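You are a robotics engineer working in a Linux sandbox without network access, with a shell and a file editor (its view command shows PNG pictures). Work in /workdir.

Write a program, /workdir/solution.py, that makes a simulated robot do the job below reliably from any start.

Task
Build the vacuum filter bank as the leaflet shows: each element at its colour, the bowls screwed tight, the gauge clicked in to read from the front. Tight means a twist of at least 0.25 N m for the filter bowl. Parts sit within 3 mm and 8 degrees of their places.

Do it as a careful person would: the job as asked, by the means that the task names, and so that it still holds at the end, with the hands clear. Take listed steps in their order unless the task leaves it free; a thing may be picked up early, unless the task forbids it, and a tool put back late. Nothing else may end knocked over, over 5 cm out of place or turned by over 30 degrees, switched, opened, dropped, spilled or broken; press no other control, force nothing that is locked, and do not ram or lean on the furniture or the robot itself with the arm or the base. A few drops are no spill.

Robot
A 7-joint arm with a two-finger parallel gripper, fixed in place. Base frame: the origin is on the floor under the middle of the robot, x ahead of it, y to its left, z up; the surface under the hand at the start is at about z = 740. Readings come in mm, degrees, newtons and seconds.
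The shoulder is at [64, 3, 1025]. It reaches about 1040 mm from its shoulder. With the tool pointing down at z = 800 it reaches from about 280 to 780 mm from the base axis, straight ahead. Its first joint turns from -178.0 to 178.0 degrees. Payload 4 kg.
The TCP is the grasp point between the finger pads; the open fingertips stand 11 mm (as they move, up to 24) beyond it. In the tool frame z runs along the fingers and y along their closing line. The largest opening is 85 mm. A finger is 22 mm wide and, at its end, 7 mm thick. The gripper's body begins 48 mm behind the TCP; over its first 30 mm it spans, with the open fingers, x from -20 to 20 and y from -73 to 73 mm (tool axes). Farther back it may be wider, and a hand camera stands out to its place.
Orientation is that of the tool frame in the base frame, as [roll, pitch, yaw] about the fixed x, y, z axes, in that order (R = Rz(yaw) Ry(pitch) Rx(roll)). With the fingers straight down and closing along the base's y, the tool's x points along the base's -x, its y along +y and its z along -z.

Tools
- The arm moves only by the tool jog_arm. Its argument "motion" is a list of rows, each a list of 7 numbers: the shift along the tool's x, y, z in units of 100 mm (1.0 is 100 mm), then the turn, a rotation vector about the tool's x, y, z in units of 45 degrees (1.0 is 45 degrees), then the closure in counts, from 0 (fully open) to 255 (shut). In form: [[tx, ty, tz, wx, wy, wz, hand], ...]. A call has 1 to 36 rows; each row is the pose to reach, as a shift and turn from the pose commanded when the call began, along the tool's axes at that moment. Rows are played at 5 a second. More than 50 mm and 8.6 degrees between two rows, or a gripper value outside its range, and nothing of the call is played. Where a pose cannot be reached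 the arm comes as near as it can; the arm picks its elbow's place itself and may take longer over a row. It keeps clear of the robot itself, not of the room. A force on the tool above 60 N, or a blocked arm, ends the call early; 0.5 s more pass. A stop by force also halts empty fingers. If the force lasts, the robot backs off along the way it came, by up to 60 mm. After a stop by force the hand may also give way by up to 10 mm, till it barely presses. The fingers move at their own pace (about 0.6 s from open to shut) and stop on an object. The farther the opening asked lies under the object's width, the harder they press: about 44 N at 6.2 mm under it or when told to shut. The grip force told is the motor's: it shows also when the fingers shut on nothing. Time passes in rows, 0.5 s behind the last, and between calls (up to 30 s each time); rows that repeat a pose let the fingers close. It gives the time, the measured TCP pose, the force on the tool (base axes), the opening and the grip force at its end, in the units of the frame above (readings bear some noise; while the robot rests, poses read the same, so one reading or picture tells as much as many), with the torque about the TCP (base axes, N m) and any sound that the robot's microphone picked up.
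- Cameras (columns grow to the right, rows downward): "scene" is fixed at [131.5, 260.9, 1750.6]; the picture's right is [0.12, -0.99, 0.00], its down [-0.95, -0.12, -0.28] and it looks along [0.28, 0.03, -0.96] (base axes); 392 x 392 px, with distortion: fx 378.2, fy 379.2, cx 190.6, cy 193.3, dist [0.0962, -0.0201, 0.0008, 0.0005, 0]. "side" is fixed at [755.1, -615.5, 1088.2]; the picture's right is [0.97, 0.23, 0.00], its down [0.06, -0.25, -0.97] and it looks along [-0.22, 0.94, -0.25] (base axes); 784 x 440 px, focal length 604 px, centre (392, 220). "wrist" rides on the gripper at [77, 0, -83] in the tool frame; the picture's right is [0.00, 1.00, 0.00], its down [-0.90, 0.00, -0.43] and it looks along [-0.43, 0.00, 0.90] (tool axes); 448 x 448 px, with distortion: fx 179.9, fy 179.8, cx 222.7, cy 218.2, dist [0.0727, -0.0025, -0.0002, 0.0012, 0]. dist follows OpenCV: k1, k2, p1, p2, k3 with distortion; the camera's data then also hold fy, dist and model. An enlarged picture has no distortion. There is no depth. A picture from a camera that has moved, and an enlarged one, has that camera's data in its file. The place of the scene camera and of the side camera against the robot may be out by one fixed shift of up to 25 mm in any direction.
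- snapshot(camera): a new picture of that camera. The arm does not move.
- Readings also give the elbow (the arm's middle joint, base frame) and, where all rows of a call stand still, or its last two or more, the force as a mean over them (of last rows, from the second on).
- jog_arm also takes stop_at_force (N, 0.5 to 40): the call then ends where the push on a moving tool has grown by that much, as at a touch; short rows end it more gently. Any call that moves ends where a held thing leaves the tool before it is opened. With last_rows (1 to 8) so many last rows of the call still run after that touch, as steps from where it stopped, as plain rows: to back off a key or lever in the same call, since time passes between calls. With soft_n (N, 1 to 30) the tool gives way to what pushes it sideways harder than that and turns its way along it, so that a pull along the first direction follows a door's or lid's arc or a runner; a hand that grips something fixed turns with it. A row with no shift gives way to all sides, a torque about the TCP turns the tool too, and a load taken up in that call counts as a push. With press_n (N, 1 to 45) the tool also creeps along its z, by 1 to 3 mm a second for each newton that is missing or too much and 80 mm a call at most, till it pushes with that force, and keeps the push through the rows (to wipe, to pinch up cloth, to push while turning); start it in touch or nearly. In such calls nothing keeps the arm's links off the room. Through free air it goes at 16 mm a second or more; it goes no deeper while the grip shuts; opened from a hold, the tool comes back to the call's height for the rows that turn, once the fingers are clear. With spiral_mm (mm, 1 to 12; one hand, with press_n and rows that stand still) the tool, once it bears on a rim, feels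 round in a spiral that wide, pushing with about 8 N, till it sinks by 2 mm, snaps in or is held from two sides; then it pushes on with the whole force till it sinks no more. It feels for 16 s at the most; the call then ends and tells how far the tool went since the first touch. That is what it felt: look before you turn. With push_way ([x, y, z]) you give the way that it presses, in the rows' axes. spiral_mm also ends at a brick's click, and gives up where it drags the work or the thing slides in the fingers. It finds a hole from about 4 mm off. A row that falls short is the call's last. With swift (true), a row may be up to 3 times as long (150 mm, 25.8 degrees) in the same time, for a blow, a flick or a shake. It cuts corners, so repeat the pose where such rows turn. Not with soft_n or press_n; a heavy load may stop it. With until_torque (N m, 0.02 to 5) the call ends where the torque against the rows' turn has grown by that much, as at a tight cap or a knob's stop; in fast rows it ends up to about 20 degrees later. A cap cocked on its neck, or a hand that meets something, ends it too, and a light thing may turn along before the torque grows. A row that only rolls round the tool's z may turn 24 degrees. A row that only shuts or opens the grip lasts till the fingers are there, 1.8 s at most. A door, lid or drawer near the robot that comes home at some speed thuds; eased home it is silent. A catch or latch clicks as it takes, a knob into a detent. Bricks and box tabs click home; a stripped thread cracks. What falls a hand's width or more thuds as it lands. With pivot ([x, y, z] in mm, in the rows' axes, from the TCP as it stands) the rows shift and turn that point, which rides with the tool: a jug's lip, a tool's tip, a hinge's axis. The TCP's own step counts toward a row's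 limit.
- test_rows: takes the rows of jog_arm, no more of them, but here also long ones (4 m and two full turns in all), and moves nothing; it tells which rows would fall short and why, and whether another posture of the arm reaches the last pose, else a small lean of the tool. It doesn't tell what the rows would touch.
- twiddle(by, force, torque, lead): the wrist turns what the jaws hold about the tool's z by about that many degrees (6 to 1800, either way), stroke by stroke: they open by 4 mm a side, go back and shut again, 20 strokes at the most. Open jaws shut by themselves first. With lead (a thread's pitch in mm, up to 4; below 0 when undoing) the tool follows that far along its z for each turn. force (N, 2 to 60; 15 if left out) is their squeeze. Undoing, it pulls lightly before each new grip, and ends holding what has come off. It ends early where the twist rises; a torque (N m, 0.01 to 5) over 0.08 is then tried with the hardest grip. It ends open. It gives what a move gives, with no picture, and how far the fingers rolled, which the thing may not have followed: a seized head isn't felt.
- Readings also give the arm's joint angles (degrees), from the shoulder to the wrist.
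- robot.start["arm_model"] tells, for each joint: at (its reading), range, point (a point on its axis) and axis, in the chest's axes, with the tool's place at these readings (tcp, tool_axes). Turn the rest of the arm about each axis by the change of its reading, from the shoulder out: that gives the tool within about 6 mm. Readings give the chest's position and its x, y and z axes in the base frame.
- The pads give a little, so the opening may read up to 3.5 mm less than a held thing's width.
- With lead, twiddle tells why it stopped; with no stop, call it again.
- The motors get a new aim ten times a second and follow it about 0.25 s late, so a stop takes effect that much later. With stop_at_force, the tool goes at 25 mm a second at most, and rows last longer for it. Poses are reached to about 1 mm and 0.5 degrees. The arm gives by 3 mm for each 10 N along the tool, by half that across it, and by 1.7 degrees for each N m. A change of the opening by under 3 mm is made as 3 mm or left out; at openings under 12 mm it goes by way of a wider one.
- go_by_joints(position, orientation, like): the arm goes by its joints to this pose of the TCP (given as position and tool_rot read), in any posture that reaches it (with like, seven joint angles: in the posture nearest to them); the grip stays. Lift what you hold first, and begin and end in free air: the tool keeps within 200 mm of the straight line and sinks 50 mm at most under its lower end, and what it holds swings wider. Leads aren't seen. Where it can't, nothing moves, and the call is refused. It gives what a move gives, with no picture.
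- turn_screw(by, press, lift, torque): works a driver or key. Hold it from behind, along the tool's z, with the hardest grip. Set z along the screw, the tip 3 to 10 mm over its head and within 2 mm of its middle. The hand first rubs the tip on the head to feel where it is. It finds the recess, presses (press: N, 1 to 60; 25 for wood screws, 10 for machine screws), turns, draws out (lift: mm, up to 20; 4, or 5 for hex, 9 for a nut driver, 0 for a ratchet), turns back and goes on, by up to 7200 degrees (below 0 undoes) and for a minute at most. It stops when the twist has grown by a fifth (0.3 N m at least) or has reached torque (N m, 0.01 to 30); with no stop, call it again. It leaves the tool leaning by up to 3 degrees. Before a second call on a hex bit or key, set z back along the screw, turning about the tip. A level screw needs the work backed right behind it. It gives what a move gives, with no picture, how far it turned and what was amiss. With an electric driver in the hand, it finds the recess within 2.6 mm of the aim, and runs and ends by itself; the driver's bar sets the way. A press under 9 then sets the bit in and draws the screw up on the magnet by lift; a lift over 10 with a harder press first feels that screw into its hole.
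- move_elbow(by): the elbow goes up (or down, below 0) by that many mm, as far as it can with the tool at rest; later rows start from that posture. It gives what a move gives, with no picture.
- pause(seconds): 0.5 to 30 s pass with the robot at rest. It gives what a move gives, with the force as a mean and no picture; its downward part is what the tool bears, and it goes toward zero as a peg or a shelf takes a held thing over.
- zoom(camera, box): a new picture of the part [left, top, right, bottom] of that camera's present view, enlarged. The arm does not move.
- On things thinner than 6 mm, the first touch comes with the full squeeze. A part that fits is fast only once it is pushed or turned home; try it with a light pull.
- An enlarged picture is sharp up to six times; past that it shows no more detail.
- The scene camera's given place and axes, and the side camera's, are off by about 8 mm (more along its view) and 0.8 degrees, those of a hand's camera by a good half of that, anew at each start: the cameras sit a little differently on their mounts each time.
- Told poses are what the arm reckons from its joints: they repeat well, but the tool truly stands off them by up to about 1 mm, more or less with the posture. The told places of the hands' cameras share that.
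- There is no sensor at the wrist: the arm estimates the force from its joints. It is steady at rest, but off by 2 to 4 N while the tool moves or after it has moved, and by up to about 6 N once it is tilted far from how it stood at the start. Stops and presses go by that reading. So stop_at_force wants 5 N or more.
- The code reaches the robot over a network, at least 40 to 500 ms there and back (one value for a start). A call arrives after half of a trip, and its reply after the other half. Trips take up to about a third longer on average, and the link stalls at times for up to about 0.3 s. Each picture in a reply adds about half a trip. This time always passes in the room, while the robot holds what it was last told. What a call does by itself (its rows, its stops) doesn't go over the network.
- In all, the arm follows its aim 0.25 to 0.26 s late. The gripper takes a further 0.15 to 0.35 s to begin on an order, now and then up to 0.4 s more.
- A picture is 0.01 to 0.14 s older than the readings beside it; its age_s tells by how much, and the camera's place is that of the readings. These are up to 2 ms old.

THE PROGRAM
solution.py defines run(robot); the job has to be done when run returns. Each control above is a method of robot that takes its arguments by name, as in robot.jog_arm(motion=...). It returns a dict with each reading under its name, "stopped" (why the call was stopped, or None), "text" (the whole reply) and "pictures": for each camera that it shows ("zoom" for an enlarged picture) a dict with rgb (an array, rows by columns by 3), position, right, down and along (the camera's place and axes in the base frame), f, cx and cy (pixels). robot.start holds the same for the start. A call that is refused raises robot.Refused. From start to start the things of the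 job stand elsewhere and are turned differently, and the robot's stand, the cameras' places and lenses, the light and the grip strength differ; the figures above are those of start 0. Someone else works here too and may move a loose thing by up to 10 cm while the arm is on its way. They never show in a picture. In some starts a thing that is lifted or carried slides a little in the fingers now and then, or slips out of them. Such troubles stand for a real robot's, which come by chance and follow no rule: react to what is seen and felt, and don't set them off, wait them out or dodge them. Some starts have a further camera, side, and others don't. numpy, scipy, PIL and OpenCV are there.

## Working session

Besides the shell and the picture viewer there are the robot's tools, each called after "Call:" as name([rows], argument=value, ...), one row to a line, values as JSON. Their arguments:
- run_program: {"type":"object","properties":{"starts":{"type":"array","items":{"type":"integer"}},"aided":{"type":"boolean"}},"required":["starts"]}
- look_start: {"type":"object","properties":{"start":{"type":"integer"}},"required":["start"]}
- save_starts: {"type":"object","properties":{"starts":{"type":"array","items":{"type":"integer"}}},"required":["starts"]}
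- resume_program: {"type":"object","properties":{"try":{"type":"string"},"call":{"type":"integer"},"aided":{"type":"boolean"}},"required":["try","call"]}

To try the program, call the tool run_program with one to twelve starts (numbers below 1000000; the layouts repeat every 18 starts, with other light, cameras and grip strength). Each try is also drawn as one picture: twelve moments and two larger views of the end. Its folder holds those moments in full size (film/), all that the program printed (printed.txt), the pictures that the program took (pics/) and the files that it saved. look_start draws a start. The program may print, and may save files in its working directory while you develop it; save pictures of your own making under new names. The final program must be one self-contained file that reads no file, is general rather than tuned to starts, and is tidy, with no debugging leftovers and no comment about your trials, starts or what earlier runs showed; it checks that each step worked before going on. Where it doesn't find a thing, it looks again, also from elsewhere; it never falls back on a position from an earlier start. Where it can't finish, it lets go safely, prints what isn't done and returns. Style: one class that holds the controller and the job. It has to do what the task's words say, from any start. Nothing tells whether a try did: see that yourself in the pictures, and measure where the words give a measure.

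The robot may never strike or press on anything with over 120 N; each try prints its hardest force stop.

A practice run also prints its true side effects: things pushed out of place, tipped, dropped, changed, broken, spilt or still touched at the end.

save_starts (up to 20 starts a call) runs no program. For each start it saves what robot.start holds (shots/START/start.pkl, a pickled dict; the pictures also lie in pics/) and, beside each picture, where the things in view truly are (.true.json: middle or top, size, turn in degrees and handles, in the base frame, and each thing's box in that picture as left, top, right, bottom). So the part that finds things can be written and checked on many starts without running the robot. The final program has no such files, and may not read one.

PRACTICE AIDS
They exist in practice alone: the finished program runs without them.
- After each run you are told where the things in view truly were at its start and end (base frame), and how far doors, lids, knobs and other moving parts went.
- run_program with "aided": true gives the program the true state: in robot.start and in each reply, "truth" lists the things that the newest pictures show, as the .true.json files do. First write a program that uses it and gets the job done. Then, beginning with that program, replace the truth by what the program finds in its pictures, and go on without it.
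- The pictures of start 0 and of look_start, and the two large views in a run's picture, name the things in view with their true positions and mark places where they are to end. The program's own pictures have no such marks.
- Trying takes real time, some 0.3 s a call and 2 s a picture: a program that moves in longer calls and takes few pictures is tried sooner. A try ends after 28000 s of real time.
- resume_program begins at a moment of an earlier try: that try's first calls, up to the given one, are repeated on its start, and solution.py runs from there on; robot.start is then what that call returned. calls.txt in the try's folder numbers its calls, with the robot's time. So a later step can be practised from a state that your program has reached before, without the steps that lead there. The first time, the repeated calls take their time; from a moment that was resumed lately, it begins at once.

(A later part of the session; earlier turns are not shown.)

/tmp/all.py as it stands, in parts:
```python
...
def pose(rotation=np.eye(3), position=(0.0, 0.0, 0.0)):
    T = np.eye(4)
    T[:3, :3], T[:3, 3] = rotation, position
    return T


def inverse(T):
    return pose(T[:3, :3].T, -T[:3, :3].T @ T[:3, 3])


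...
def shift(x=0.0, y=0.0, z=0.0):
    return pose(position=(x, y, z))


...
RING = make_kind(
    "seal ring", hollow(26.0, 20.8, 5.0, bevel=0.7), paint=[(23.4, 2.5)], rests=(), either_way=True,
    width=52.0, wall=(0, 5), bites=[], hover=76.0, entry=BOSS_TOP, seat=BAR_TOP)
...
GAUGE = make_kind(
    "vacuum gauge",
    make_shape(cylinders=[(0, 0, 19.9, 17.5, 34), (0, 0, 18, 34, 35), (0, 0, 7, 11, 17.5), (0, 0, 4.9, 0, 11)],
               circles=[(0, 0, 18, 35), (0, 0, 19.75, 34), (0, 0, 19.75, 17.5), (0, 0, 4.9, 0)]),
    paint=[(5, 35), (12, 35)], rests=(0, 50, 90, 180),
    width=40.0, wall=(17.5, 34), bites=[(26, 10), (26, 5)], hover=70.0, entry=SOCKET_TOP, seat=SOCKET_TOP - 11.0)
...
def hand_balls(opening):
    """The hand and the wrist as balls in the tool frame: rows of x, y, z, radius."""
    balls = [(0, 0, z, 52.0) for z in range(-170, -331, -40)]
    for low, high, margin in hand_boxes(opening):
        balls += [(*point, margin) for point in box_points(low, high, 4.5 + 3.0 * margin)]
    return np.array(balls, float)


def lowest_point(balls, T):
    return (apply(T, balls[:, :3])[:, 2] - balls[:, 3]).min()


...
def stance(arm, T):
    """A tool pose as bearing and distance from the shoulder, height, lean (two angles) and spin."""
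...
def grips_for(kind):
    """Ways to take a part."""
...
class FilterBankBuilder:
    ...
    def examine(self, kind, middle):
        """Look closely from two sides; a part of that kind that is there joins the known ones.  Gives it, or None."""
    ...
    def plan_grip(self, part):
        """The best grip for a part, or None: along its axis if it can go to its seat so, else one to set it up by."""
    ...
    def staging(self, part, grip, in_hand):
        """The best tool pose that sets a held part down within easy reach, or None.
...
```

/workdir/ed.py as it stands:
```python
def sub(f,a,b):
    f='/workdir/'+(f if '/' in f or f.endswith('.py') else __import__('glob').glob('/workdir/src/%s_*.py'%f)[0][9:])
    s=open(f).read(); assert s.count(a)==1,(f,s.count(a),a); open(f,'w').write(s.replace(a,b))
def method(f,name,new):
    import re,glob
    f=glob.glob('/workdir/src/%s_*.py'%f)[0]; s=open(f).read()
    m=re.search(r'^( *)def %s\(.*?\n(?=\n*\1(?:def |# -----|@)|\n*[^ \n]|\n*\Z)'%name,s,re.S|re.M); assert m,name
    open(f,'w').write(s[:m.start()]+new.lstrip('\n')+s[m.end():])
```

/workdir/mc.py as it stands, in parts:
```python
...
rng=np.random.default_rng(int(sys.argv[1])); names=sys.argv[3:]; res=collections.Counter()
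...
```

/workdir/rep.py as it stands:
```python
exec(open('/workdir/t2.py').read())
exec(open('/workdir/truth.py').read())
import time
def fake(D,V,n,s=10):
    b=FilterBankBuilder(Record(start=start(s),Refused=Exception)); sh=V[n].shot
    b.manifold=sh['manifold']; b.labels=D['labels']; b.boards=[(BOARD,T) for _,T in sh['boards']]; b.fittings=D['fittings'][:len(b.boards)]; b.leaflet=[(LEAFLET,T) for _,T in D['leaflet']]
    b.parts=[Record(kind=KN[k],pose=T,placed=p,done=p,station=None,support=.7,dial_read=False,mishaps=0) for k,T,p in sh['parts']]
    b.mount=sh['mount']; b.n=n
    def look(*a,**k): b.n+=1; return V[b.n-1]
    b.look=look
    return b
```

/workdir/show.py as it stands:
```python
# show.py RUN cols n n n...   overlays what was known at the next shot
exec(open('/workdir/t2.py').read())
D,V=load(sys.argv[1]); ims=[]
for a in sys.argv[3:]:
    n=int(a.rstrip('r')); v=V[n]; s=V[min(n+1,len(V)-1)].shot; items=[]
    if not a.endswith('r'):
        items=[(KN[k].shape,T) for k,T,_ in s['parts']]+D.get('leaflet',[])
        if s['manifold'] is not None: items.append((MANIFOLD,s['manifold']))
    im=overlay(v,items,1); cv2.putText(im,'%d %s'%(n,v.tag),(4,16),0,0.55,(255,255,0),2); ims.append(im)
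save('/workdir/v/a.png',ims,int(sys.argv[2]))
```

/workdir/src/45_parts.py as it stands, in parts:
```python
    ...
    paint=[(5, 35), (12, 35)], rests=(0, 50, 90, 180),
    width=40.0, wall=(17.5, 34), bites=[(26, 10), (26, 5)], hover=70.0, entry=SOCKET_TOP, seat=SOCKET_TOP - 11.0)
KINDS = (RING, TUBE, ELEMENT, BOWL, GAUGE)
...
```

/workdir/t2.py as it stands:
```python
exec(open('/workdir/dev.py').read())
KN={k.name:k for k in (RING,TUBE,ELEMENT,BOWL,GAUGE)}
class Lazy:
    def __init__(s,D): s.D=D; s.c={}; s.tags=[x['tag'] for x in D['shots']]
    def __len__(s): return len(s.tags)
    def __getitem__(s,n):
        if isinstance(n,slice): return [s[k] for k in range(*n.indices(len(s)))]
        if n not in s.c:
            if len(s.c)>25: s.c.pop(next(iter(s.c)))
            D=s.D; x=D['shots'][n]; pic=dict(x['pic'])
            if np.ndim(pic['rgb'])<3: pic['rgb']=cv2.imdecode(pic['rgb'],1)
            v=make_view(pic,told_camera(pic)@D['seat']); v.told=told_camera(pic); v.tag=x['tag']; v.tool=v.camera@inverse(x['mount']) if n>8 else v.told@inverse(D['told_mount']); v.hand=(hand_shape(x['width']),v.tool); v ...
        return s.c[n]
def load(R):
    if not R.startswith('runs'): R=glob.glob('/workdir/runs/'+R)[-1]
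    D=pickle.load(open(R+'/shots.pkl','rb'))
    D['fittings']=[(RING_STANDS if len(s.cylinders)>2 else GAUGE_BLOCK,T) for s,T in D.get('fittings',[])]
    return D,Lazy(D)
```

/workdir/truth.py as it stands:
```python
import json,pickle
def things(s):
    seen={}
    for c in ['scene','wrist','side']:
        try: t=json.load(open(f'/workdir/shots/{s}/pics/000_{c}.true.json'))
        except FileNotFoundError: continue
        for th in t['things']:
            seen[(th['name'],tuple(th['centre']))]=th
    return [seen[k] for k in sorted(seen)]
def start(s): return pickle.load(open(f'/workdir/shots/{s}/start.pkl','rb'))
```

View /workdir/v/a.png

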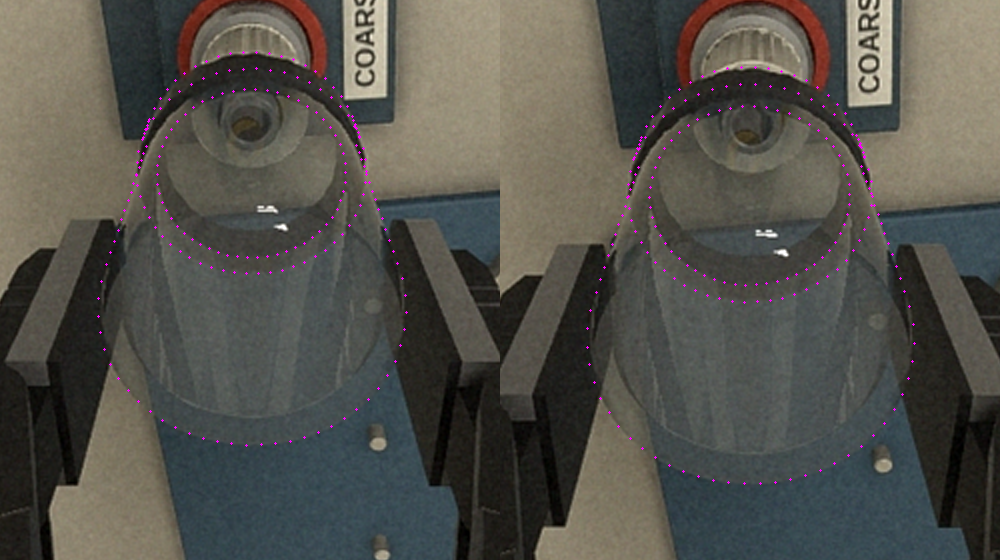

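```bash
cd /workdir && ./lg 049_start65 1135 1240 200; python3 show.py 049_start65 3 103r 105 106 107
```

```text
[1139 c414 #102]    ! [477.9, -55.9, 834.5] F [1.0, 2.7, -1.4] w 49.3 stopped in row 2: the torque grew by the amount asked; the commanded pose is now the measured one
[1139 c414 #102] screwed True 1099
[1143 c416 #102] == install vacuum gauge 3
[1143 c416 #102] grip vacuum gauge at [ 390. -300.  752.] stance [-42, 446, 790, 0, 0, -11] lean 0 w 40.0 True 0.4s
[1151 c419 #103] confirm 0.89 [0.6, 0.1, -0.0]
[1161 c423 #104] ref moved 0.72 [-0.02, 0.14, 0.03] w 39.9 38.2
[1166 c425 #104]    ! [389.8, -299.7, 902.6] F [-0.3, 0.6, -1.6] w 28.0 stopped in row 5: the held thing left the tool; the commanded pose is now the measured one
[1166 c425 #104] forget vacuum gauge
[1166 c425 #104] !! TROUBLE in install : the vacuum gauge has left the hand 
[1166 c425 #104] == install vacuum gauge 3
[1166 c425 #104] survey begins {} [ 390.22214592 -299.2338488   740.        ]
[1168 c426 #104]    q [-105, 32, -96, 104, 38, 75, -41] [-42, 368, 1030, 0, -8, 0]
[1168 c427 #105] unfold
[1188 c433 #107] examine vacuum gauge [ 422. -271.  764.] -> ([424.3, -269.8, 764.7], 'tilt', 179.9, 0.85, None, False, False)
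[1188 c433 #107] survey: boards [(True, array([448., 321.])), (False, array([ 440., -299.]))] lacking [0, 0, 0, 0, 0]
[1188 c433 #107] NO GRIP vacuum gauge 1.0s
[1188 c433 #107] make_way vacuum gauge
[1188 c433 #107] forget vacuum gauge
[1188 c433 #107] !! TROUBLE in install : no way to take the vacuum gauge 
[1194 c434 #107] == install vacuum gauge 3
[1194 c434 #107] survey begins {} [ 424.32269859 -269.84603666  740.        ]
[1209 c439 #109]    q [28, 32, 52, 123, -1, 30, -17] [-30, 376, 861, -23, -9, -7]
[1209 c440 #110] examine vacuum gauge [ 424. -270.  762.] -> ([424.4, -270.0, 764.6], 'tilt', 179.9, 0.84, None, False, False)
[1209 c440 #110] survey: boards [(True, array([448., 321.])), (False, array([ 440., -299.]))] lacking [0, 0, 0, 0, 0]
[1209 c440 #110] NO GRIP vacuum gauge 0.8s
[1209 c440 #110] make_way vacuum gauge
[1209 c440 #110] forget vacuum gauge
[1209 c440 #110] !! TROUBLE in install : no way to take the vacuum gauge 
[1215 c441 #110] == install vacuum gauge 3
[1215 c441 #110] survey begins {} [ 424.38853395 -269.98669713  740.        ]
[1215 c441 #110] unfold
[1236 c449 #113] examine vacuum gauge [ 424. -270.  760.] -> ([424.3, -269.9, 764.3], 'tilt', 179.9, 0.84, None, False, False)
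[1236 c449 #113] survey: boards [(True, array([448., 321.])), (False, array([ 440., -299.]))] lacking [0, 0, 0, 0, 0]
[1236 c449 #113] NO GRIP vacuum gauge 0.8s
[1236 c449 #113] make_way vacuum gauge
[1236 c449 #113] forget vacuum gauge
[1236 c449 #113] !! TROUBLE in install : no way to take the vacuum gauge 
```

View /workdir/v/a.png

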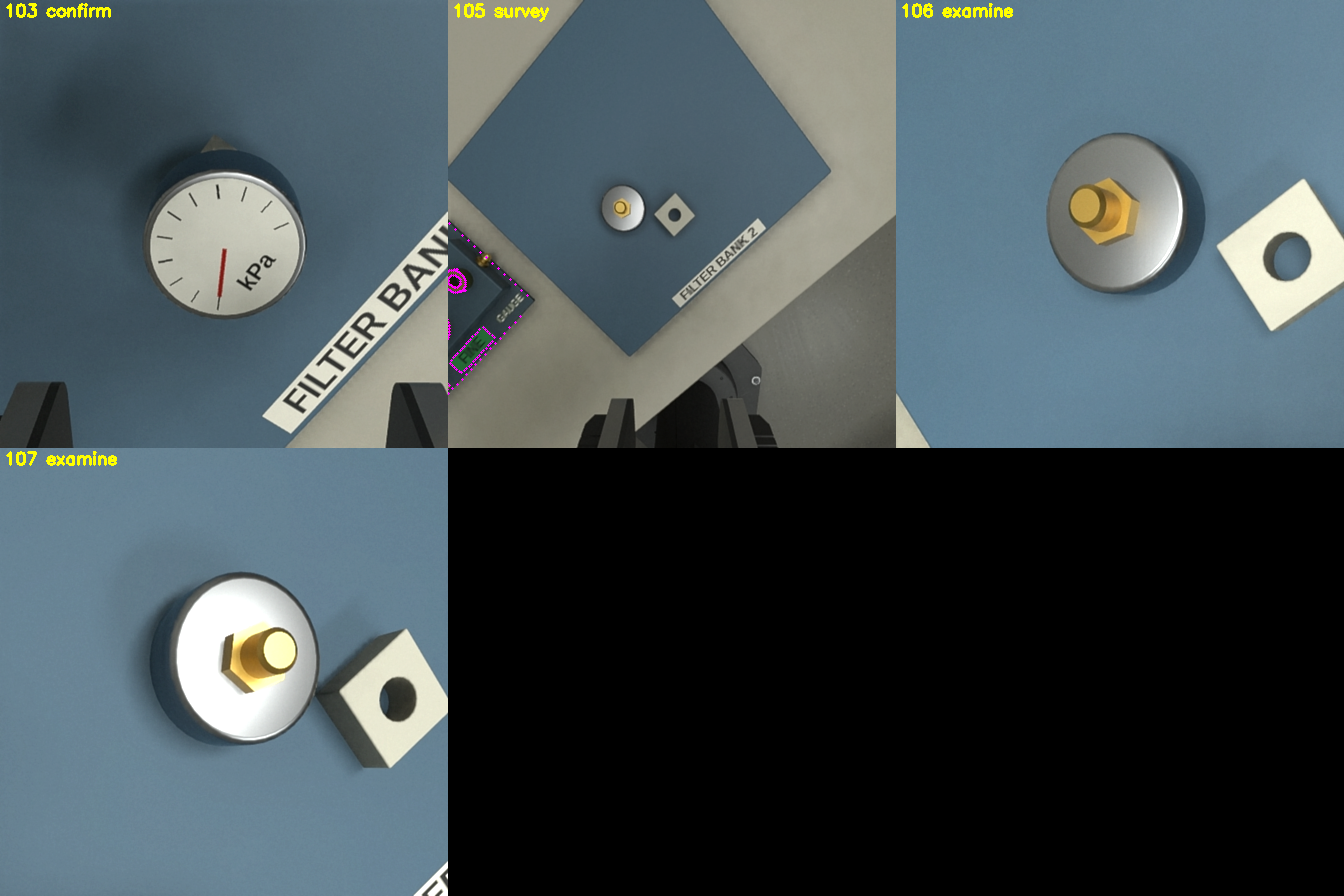

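```bash
cd /workdir && cat > /tmp/t8.py <<'EOF'
exec(open('/workdir/rep.py').read())
D,V=load('049_start65'); b=fake(D,V,106,s=11)
p=b.examine(GAUGE,np.array([422.,-271,764])); print(p.pose.round(2))
for dz in (0,.4,.8,1.5):
    q=Record(**vars(p)); q.pose=shift(z=dz)@p.pose; b.parts[-1]=q; g=b.plan_grip(q)
    print(dz,g and (g.lean,g.style,stance(b.arm,q.pose@g.pose).round()))
for k,s in enumerate(grips_for(GAUGE)):
    if s.lean>=120:
        ih=inverse(s.pose); t=b.staging(q,s,ih); tool=shift(z=.8)@p.pose@s.pose
        print(k,s.lean,s.cost,'gap',round(lowest_point(np.concatenate([hand_balls(40),hand_balls(51)]),tool)-748,1),'stage',t is not None and stance(b.arm,t).round())
EOF
python3 /tmp/t8.py; cat mc.py
```

```text
[[  -1.      0.      0.    424.28]
 [   0.      1.      0.   -269.86]
 [  -0.      0.     -1.    782.18]
 [   0.      0.      0.      1.  ]]
0 None
0.4 None
0.8 None
1.5 None
0 150 0.0 gap -5.2 stage [-38. 520. 774.  59.   9.  98.]
1 150 0.5 gap -0.9 stage [-39. 520. 777.  59.   9.  99.]
2 135 0.0 gap -5.9 stage [-34. 492. 777.  45.   3.  94.]
3 135 0.5 gap -2.3 stage [-34. 492. 780.  45.   3.  94.]
4 120 0.0 gap -37.0 stage [-34. 492. 779.  30.   2.  94.]
5 120 0.5 gap -34.5 stage [-34. 492. 783.  30.   2.  94.]
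36 120 0.0 gap -5.6 stage [-34. 490. 779.  -7.  29.  14.]
37 120 0.5 gap -3.1 stage [-34. 492. 783.  -7.  29.  14.]
38 135 0.0 gap -5.9 stage [-34. 492. 777.  41.  18. -66.]
39 135 0.5 gap -2.4 stage [-34. 494. 780.  41.  18. -66.]
40 150 0.0 gap -5.2 stage False
41 150 0.5 gap -0.9 stage False
# Monte Carlo: can a dropped part be taken?
__name__='x'
exec(open('/workdir/plan.py').read())
rng=np.random.default_rng(int(sys.argv[1])); names=sys.argv[3:]; res=collections.Counter()
for trial in range(int(sys.argv[2])):
    s=int(rng.integers(18)); b=truth_builder(s); kind=KN[[k for k in KN if names[trial%len(names)] in k][0]]
    cnt=collections.Counter(); mine=[p for p in b.parts if p.kind is kind]; i=int(rng.integers(len(mine))); part=mine[i]
    for p in b.parts:
        if KINDS.index(p.kind)<KINDS.index(kind) or any(p is q for q in mine[:i]):
            p.placed=p.done=True; p.station=cnt[p.kind.name]; cnt[p.kind.name]+=1; p.pose=b.manifold@seat_of(p.kind,p.station)
    A=part.pose[:3,3].copy(); Bp=(b.manifold@seat_of(kind,3 if kind is GAUGE else i))[:3,3]
    obst=b.fixtures()+b.standing(part)+b.leaflet
    def lay(xy,yaw,tilt):
        R=turn(z=yaw)@turn(y=tilt); T=shift(*xy)@set_on_origin(kind,R)@R
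        return shift(z=ground(middle_of(kind,T)[None],b.boards+[(make_shape(boxes=[MANIFOLD.boxes[1]]),b.manifold)])[0]+.2)@T
    for _ in range(200):
        xy=(A+rng.uniform(.1,1)*(Bp-A))[:2]+rng.normal(size=2)*35; yaw=rng.uniform(0,360)
        tilt={'seal ring':0,'core tube':90,'filter element':90,'filter bowl':91,'vacuum gauge':90}[kind.name]
        if rng.random()<.4: yaw=heading(b.bench()[:3,0])+90*rng.integers(4)+rng.normal()*3
        T=lay(xy,yaw,tilt)
        if clearance(kind.balls,[T],obst)>0: break
    d=np.array([-math.sin(math.radians(yaw)),math.cos(math.radians(yaw))]); hit=False
    for _ in range(int(rng.uniform(0,120 if kind is not RING else 30))):
        N=lay(xy+1.5*d,yaw,tilt)
        if N[2,3]>T[2,3]+1 or clearance(kind.balls,[N],[o for o in obst if not(o[0] is BOARD and N[2,3]<T[2,3]-1)])<0:
            if N[2,3]<T[2,3]-1 or (abs(N[2,3]-T[2,3])<1 and clearance(kind.balls,[N],b.boards)<0 and clearance(kind.balls,[T],b.boards)<0): xy=xy+1.5*d; T=N; continue
            hit=True; break
        xy=xy+1.5*d; T=N
    if clearance(kind.balls,[T],obst)<-.5 or not b.on_bench(T[:3,3]): continue
    part.pose=T; part.dial_read=False; t=time.time(); g=b.plan_grip(part); out='ok'
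    if g is None:
        known=b.parts; b.parts=[p for p in known if p.placed or p is part]; g2=b.plan_grip(part); out='neighbour' if g2 else 'NONE'
    elif g.width not in (kind.width,RING_WALL): out='ends'
    res[kind.name,out]+=1
    if out in('NONE','neighbour'):
        gaps=sorted((round(clearance(kind.balls,[T],[o],60),1),n) for o,n in [(o,{id(BOARD):'board',id(MANIFOLD):'man',id(RING_STANDS):'stands',id(LEAFLET):'leaf',id(GAUGE_BLOCK):'block'}.get(id(o[0]),'part')) for o in obst])[:3]
        print(s,kind.name,out,'site',apply(inverse(b.manifold),middle_of(kind,T)).round(),'yaw',round(wrap(yaw-heading(b.manifold[:3,0]))),'reach',stance(b.arm,T)[1].round(),gaps,'%.0fs'%(time.time()-t),flush=True)
print(sorted(res.items()))
```

```bash
cd /workdir && python3 - <<'EOF'
exec(open('/workdir/ed.py').read())
sub('45','bites=[(26, 10), (26, 5)]','bites=[(26, 10), (26, 5), (24, 4)]')
sub('mc.py',"tilt={'seal ring':0,'core tube':90,'filter element':90,'filter bowl':91,'vacuum gauge':90}[kind.name]","tilt=float(rng.choice({'seal ring':[0],'core tube':[90],'filter element':[90],'filter bowl':[91,91,180],'vacuum gauge':[50,90,180]}[kind.name]))")
sub('mc.py',"rng.uniform(0,120 if kind is not RING else 30)","rng.uniform(0,120 if tilt in (90,91) else 15)")
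sub('mc.py',"res[kind.name,out]+=1","res[kind.name,tilt,out]+=1")
sub('mc.py',"print(s,kind.name,out,","print(s,kind.name,tilt,out,")
sub('mc.py',"rng=np.random","cv2.setNumThreads(1); rng=np.random")
EOF
python3 /tmp/t8.py | head -8 | tail -4; (timeout 550 python3 mc.py 1 150 gauge > /tmp/m1.txt 2>&1 & timeout 550 python3 mc.py 2 120 bowl > /tmp/m2.txt 2>&1; wait); cat /tmp/m1.txt /tmp/m2.txt
```

```text
0 (150, 2, array([-36., 460., 774., -21.,  22.,  44.]))
0.4 (150, 2, array([-36., 460., 775., -21.,  22.,  44.]))
0.8 (150, 2, array([-36., 460., 775., -21.,  22.,  44.]))
1.5 (150, 2, array([-36., 460., 776., -21.,  22.,  44.]))
9 vacuum gauge 180.0 NONE site [32. 51. 25.] yaw -180 reach 342.0 [(0.2, 'man'), (10.8, 'part'), (14.2, 'part')] 2s
[(('vacuum gauge', 50.0, 'ok'), 46), (('vacuum gauge', 90.0, 'ends'), 3), (('vacuum gauge', 90.0, 'ok'), 39), (('vacuum gauge', 180.0, 'NONE'), 1), (('vacuum gauge', 180.0, 'ok'), 48)]
13 filter bowl 91.0 NONE site [164. -35.  26.] yaw 90 reach 551.0 [(0.8, 'board'), (7.0, 'man'), (60, 'block')] 0s
16 filter bowl 180.0 neighbour site [275.  83.  42.] yaw -2 reach 635.0 [(0.2, 'board'), (11.8, 'part'), (16.5, 'part')] 1s
4 filter bowl 91.0 neighbour site [338.  -4.  34.] yaw 170 reach 645.0 [(0.2, 'board'), (1.5, 'part'), (40.3, 'block')] 0s
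5 filter bowl 91.0 neighbour site [342. 125.  34.] yaw -82 reach 717.0 [(0.2, 'board'), (0.6, 'part'), (60, 'block')] 1s
5 filter bowl 91.0 NONE site [158.  21.  26.] yaw 97 reach 496.0 [(0.8, 'man'), (9.1, 'board'), (57.9, 'part')] 1s
9 filter bowl 91.0 neighbour site [-261.   43.   34.] yaw 46 reach 585.0 [(0.2, 'board'), (0.3, 'part'), (5.2, 'block')] 3s
10 filter bowl 91.0 neighbour site [247.  27.  34.] yaw 59 reach 485.0 [(0.2, 'board'), (1.5, 'part'), (36.0, 'part')] 0s
7 filter bowl 91.0 neighbour site [247.  56.  34.] yaw -87 reach 695.0 [(0.2, 'board'), (1.3, 'part'), (32.1, 'part')] 2s
[(('filter bowl', 91.0, 'NONE'), 2), (('filter bowl', 91.0, 'neighbour'), 5), (('filter bowl', 91.0, 'ok'), 56), (('filter bowl', 180.0, 'neighbour'), 1), (('filter bowl', 180.0, 'ok'), 49)]
```

```bash
cd /workdir && ./lg 049_start69 612 665 180; ./lg 049_start69 935 975 180; echo; ./lg 049_start78 1035 1095 180; echo; ./lg 049_start76 85 135 260; python3 show.py 049_start69 3 82r 83r 84r 85r 101r 103r
```

```text
[ 612 c251 #80] track 0.9 [0.0, -0.3, -0.2] [-0.0, -0.0, -0.0]
[ 612 c251 #80] measure filter element 2 True 0.77 [-0.0, 0.0, 0.8] [0.1, -1.0, 0.0]
[ 612 c251 #80] == install filter bowl 0
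[ 612 c251 #80] grip filter bowl at [639. 143. 748.] stance [14, 596, 807, 0, 0, -4] lean 0 w 49.0 True 0.1s
[ 618 c253 #81] confirm 0.71 [-0.3, 0.1, 0.0]
[ 627 c257 #82] ref moved 0.65 [-0.09, -0.53, -0.13] w 49.0 30.6
[ 634 c260 #83] !! TROUBLE in install : the filter bowl is not seen in the hand 
[ 634 c260 #83] == install filter bowl 0
[ 636 c262 #84] !! TROUBLE in install : the filter bowl is not seen in the hand 
[ 636 c262 #84] == install filter bowl 0
[ 636 c262 #84] set_down filter bowl
[ 641 c264 #85] hold 0.42 foot moved [1.08, 0.41, 16.83] y 0.23 swing [-0.2, 3.6, -0.0] w 48.3 30.9
[ 649 c267 #85]    ! [502.2, 139.7, 828.3] F [1.6, 0.2, 1.0] w 48.3 stopped in row 7: TOUCH
[ 652 c269 #85] forget filter bowl
[ 658 c273 #87] examine filter bowl [498. 138. 782.] -> ([498.0, 137.3, 782.2], 'tilt', 0.0, 0.72, None, False, False)
[ 658 c273 #87] survey begins {} [498.48803548 137.99188079 740.        ]
[ 658 c273 #87] survey: boards [(True, array([162., 542.])), (False, array([600., 104.]))] lacking [0, 0, 0, 0, 0]
[ 658 c273 #87] grip filter bowl at [579. 203. 748.] stance [21, 557, 807, 0, 0, -3] lean 0 w 49.0 True 0.1s
[ 665 c275 #88] confirm 0.69 [-0.1, 0.1, 0.0]
[ 939 c377 #99] confirm 0.72 [0.1, 0.3, 0.0]
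[ 948 c381 #100] ref moved 0.6 [-0.57, -0.26, 0.07] w 48.3 31.2
[ 957 c384 #101] !! TROUBLE in install : the filter bowl is not seen in the hand 
[ 958 c385 #101] == install filter bowl 2
[ 960 c387 #102] !! TROUBLE in install : the filter bowl is not seen in the hand 
[ 960 c387 #102] == install filter bowl 2
[ 960 c387 #102] set_down filter bowl
[ 966 c389 #103] hold 0.55 foot moved [0.98, -0.2, 20.49] y -0.09 swing [0.1, 1.7, 0.0] w 48.3 31.2
[ 974 c392 #103]    ! [549.3, 175.9, 829.0] F [-0.4, -2.0, 1.1] w 48.3 stopped in row 10: TOUCH

[1042 c402 #99]    ! [517.0, 237.1, 834.8] F [0.2, 0.6, -0.5] w 48.8 stopped in row 2: the torque grew by the amount asked; the commanded pose is now the measured one
[1042 c402 #99] screwed True 1094
[1046 c404 #99] == install vacuum gauge 3
[1046 c404 #99] grip vacuum gauge at [669.  48. 748.] stance [5, 611, 787, 0, 0, 61] lean 0 w 40.0 True 0.5s
[1051 c406 #100] confirm 0.86 [-0.6, 0.6, -0.0]
[1060 c409 #100] forget vacuum gauge
[1060 c409 #100] !! TROUBLE in install : the jaws did not shut on the vacuum gauge 
[1066 c412 #100] == install vacuum gauge 3
[1066 c412 #100] survey begins {} [668.43497394  48.7151234  740.        ]
[1075 c415 #101]    q [-54, 70, -89, 104, 61, 61, -36] [4, 469, 866, 23, -10, 6]
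[1080 c418 #103] examine vacuum gauge [597.  94. 760.] -> ([597.9, 93.6, 762.0], 'tilt', 49.8, 0.86, None, False, 57.7)
[1080 c418 #103] survey: boards [(True, array([267., 508.])), (False, array([699.,  56.]))] lacking [0, 0, 0, 0, 0]
[1080 c418 #103] grip vacuum gauge at [604.  82. 751.] stance [11, 544, 780, -5, -2, -71] lean 45 w 40.0 False 0.5s
[1087 c420 #104] confirm 0.82 [0.2, 0.0, -0.0]

[  93 c32 #14] examine seal ring [ 89. 592. 760.] -> ([89.3, 592.0, 760.5], 'tilt', 0.0, 0.86, None, False, False)
[ 102 c36 #16] examine seal ring [150. 532. 760.] -> ([149.5, 532.2, 760.5], 'tilt', 0.0, 0.9, None, False, False)
[ 110 c39 #17]    ! [144.6, 410.5, 888.3] F [0.1, -0.9, -0.1] w 39.7 stopped in row 10: the arm was blocked (arm near the robot's body); the commanded pose is now the measured one
[ 110 c39 #17] !! TROUBLE in examine : a move ended early (stopped in row 10: the arm was blocked (arm near the robot's body); the commanded pose is now the measured one) 
[ 118 c44 #19] examine seal ring [210. 472. 760.] -> ([209.7, 472.1, 760.5], 'tilt', 0.0, 0.9, None, False, False)
[ 128 c48 #21] examine core tube [200. 623. 771.] -> ([200.6, 622.3, 773.0], 'tilt', 0.0, 0.98, None, False, False)
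```

View /workdir/v/a.png

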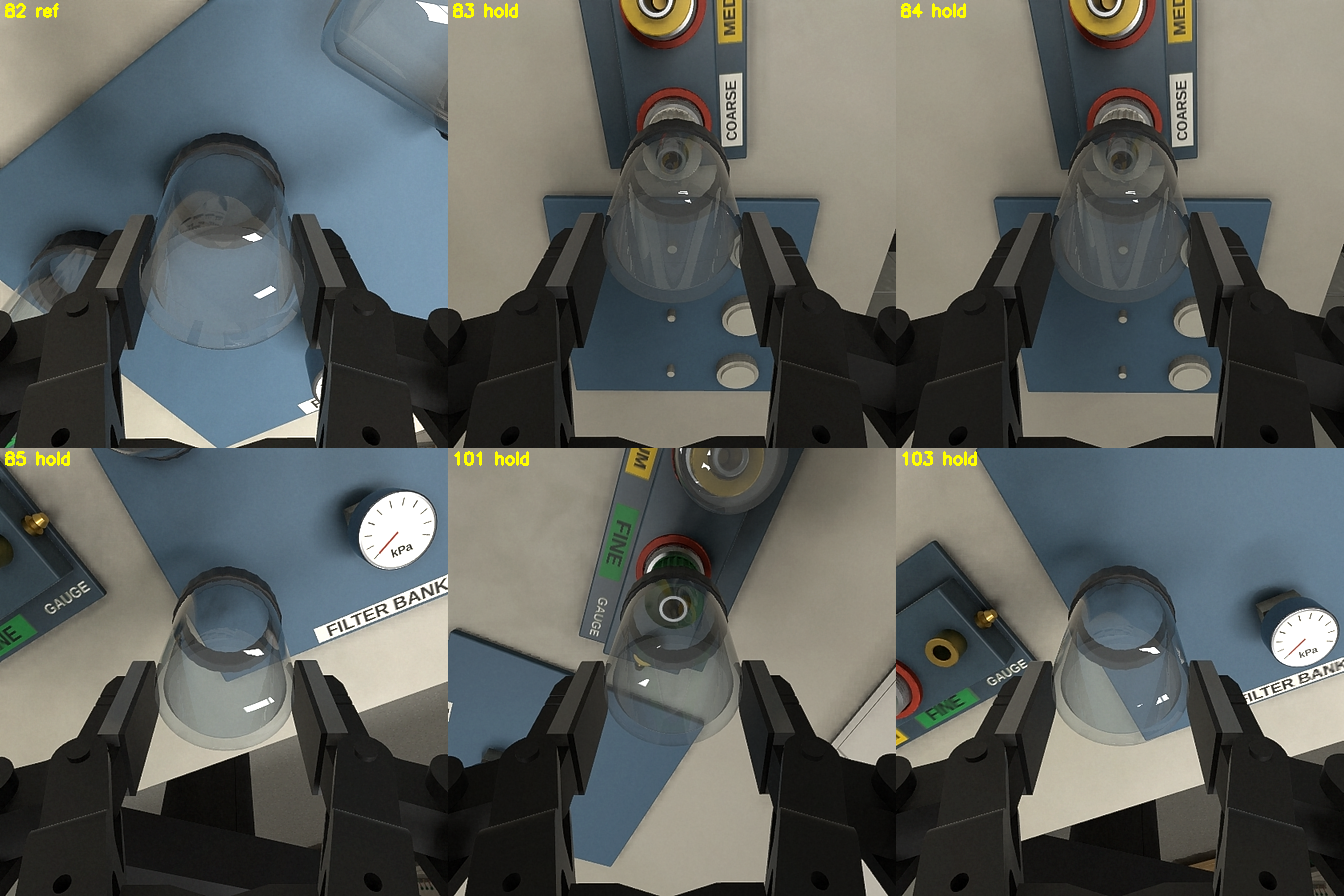

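```bash
cd /workdir && for f in runs/04[0-59]_*/log.txt; do grep -B4 "has left the hand\|held thing left the tool.*TROUBLE\|TROUBLE.*held thing left" $f | grep -v "print:" | awk -v f=$(echo $f | cut -d/ -f2) '/TROUBLE/{print f, prev2, "=>", substr($0,1,90)} {if ($0 !~ /forget|    ! /) prev2=substr($0,1,46); if ($0 ~ /    ! /) prev2=prev2 " " $6 $7 $8}' ; done | cut -c1-210; echo; grep -H " hold " runs/04[4-59]_*/log.txt | awk -F'[][]' '{split($4,a,","); if (a[3]>4) print}' | cut -c6-130
```

```text
041_start22 [ 631 c247 #89] ref moved 0.63 [-0.82, 0.04, - [303.7,511.3,916.8] => [ 636 c249 #89] !! TROUBLE in install : the core tube has left the hand
041_start22 [1280 c507 #210] ref moved 0.66 [-0.76, -0.13, 505.9,915.5]F => [1285 c509 #210] !! TROUBLE in install : the core tube has left the hand
041_start22 [1535 c629 #238] ref moved 0.8 [-0.36, -0.31,  440.5,909.2]F => [1541 c631 #238] !! TROUBLE in install : the filter element has left the hand
041_start26 [ 604 c226 #81] ref moved 0.66 [-0.05, -0.5, - [517.5,199.1,910.0] => [ 610 c228 #81] !! TROUBLE in install : the filter element has left the hand
041_start30 [ 543 c191 #71] ref moved 0.57 [-0.25, -0.57,  [426.9,464.6,917.7] => [ 549 c193 #71] !! TROUBLE in install : the core tube has left the hand
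042_start30 [ 376 c121 #50] ref moved 0.66 [-0.18, -1.28,  [266.6,384.6,891.9] => [ 382 c123 #50] !! TROUBLE in install : the seal ring has left the hand
042_start30 [ 594 c219 #77] set_down core tube [382.8,512.0,916.4] => [ 597 c220 #77] !! TROUBLE in install : the core tube has left the hand
042_start39 [1213 c471 #121] lower vacuum gauge calls 3 at 218.9,831.3]F 216.9,871.2]F => [1232 c480 #121] !! TROUBLE in install : a move ended early (stopped in row 3: the held th
042_start40 [ 486 c166 #63] ref moved 0.73 [-0.43, 0.25, - [259.0,564.3,916.6] => [ 492 c168 #63] !! TROUBLE in install : the core tube has left the hand
042_start43 [1369 c470 #114] lower vacuum gauge calls 3 at 213.9,831.5]F 213.3,831.6]F => [1390 c479 #114] !! TROUBLE in install : a move ended early (stopped in row 1: the held th
044_start47 [ 294 c96 #42] ref moved 0.5 [-0.19, 0.54, -0. [380.4,385.9,893.9] => [ 299 c98 #42] !! TROUBLE in install : the seal ring has left the hand 
044_start47 [ 491 c196 #68] ref moved 0.64 [-0.4, 0.07, -0 [495.7,193.8,915.9] => [ 496 c198 #68] !! TROUBLE in install : the core tube has left the hand 
044_start47 [ 520 c210 #73] ref moved 0.54 [0.11, -0.66, - [428.0,156.2,916.4] => [ 527 c212 #73] !! TROUBLE in install : the core tube has left the hand 
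044_start56 [ 394 c151 #55] ref moved 0.65 [-0.65, 0.2, -0 [169.9,545.2,917.8] => [ 398 c153 #55] !! TROUBLE in install : the core tube has left the hand 
045_start49 [ 413 c154 #62] ref moved 0.68 [0.81, -0.11, - [294.0,498.9,892.3] => [ 418 c156 #62] !! TROUBLE in install : the seal ring has left the hand 
045_start65 [ 298 c96 #43] ref moved 0.77 [-0.5, 1.1, 0.35 [390.7,317.6,894.9] => [ 304 c98 #43] !! TROUBLE in install : the seal ring has left the hand 
045_start68 [ 580 c227 #83] set_down core tube [418.1,508.5,907.1] => [ 585 c228 #83] !! TROUBLE in install : the core tube has left the hand 
045_start69 [ 403 c151 #55] ref moved 0.64 [0.19, -0.38, 0 [271.5,536.1,916.5] => [ 410 c153 #55] !! TROUBLE in install : the core tube has left the hand 
045_start70 [ 480 c185 #67] ref moved 0.54 [0.22, -0.53, 0 [551.2,-4.4,915.6] => [ 488 c187 #67] !! TROUBLE in install : the core tube has left the hand 
049_start65 [ 342 c116 #47] ref moved 0.68 [0.33, 0.52, 0. [368.8,349.6,884.0] => [ 348 c118 #47] !! TROUBLE in install : the seal ring has left the hand 
049_start65 [ 652 c248 #82] ref moved 0.76 [-0.22, 0.34, 0 [542.4,205.1,910.4] => [ 659 c250 #82] !! TROUBLE in install : the filter element has left the hand 
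049_start65 [1161 c423 #104] ref moved 0.72 [-0.02, 0.14,  -299.7,902.6]F => [1166 c425 #104] !! TROUBLE in install : the vacuum gauge has left the hand 
049_start66 [ 569 c240 #84] ref moved 0.67 [-0.47, 0.09, 0 [315.6,447.2,909.4] => [ 574 c242 #84] !! TROUBLE in install : the filter element has left the hand 
049_start75 [ 373 c154 #58] ref moved 0.6 [-0.74, -0.02, - [401.7,452.8,915.4] => [ 379 c156 #58] !! TROUBLE in install : the core tube has left the hand 
049_start75 [ 405 c168 #63] ref moved 0.57 [-0.36, 0.61, - [391.5,443.2,914.6] => [ 413 c170 #63] !! TROUBLE in install : the core tube has left the hand 
049_start80 [ 529 c197 #70] ref moved 0.54 [0.33, -0.26, - [492.3,390.1,916.7] => [ 535 c199 #70] !! TROUBLE in install : the core tube has left the hand 

044_start47/log.txt:[ 772 c311 #101] hold 0.44 foot moved [-0.02, 0.31, 9.45] y 0.26 swing [-0.0, 0.0, -0.0] w 49.2 33.7
044_start56/log.txt:[ 980 c390 #100] hold 0.56 foot moved [0.03, -0.1, 5.46] y -0.13 swing [0.0, -0.0, -0.0] w 48.5 35.4
045_start68/log.txt:[ 670 c258 #96] hold 0.77 foot moved [-2.88, 0.17, 4.64] y 0.12 swing [-0.0, 0.0, 0.0] w 14.8 37.9
049_start49/log.txt:[ 763 c302 #100] hold 0.41 foot moved [-0.07, -0.07, 9.24] y -0.0 swing [0.0, -0.0, 0.0] w 48.3 27.7
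049_start49/log.txt:[ 824 c317 #103] hold 0.48 foot moved [-15.12, 0.37, 7.04] y 0.22 swing [-0.2, -14.5, -0.0] w 48.3 27.8
049_start69/log.txt:[ 641 c264 #85] hold 0.42 foot moved [1.08, 0.41, 16.83] y 0.23 swing [-0.2, 3.6, -0.0] w 48.3 30.9
049_start69/log.txt:[ 966 c389 #103] hold 0.55 foot moved [0.98, -0.2, 20.49] y -0.09 swing [0.1, 1.7, 0.0] w 48.3 31.2
049_start69/log.txt:[1008 c407 #108] hold 0.53 foot moved [0.06, -0.18, 14.64] y -0.16 swing [0.0, 0.0, 0.0] w 48.3 30.7
049_start76/log.txt:[ 661 c244 #90] hold 0.75 foot moved [-2.9, -0.09, 4.35] y 0.28 swing [0.0, -0.0, -0.0] w 14.8 34.1
049_start77/log.txt:[ 923 c363 #116] hold 0.47 foot moved [-0.01, 0.11, 5.15] y 0.2 swing [-0.0, -0.0, -0.0] w 48.4 41.8
049_start80/log.txt:[1210 c449 #123] hold 0.57 foot moved [0.07, -0.27, 6.62] y 0.03 swing [0.0, 0.0, -0.0] w 48.4 34.5
```

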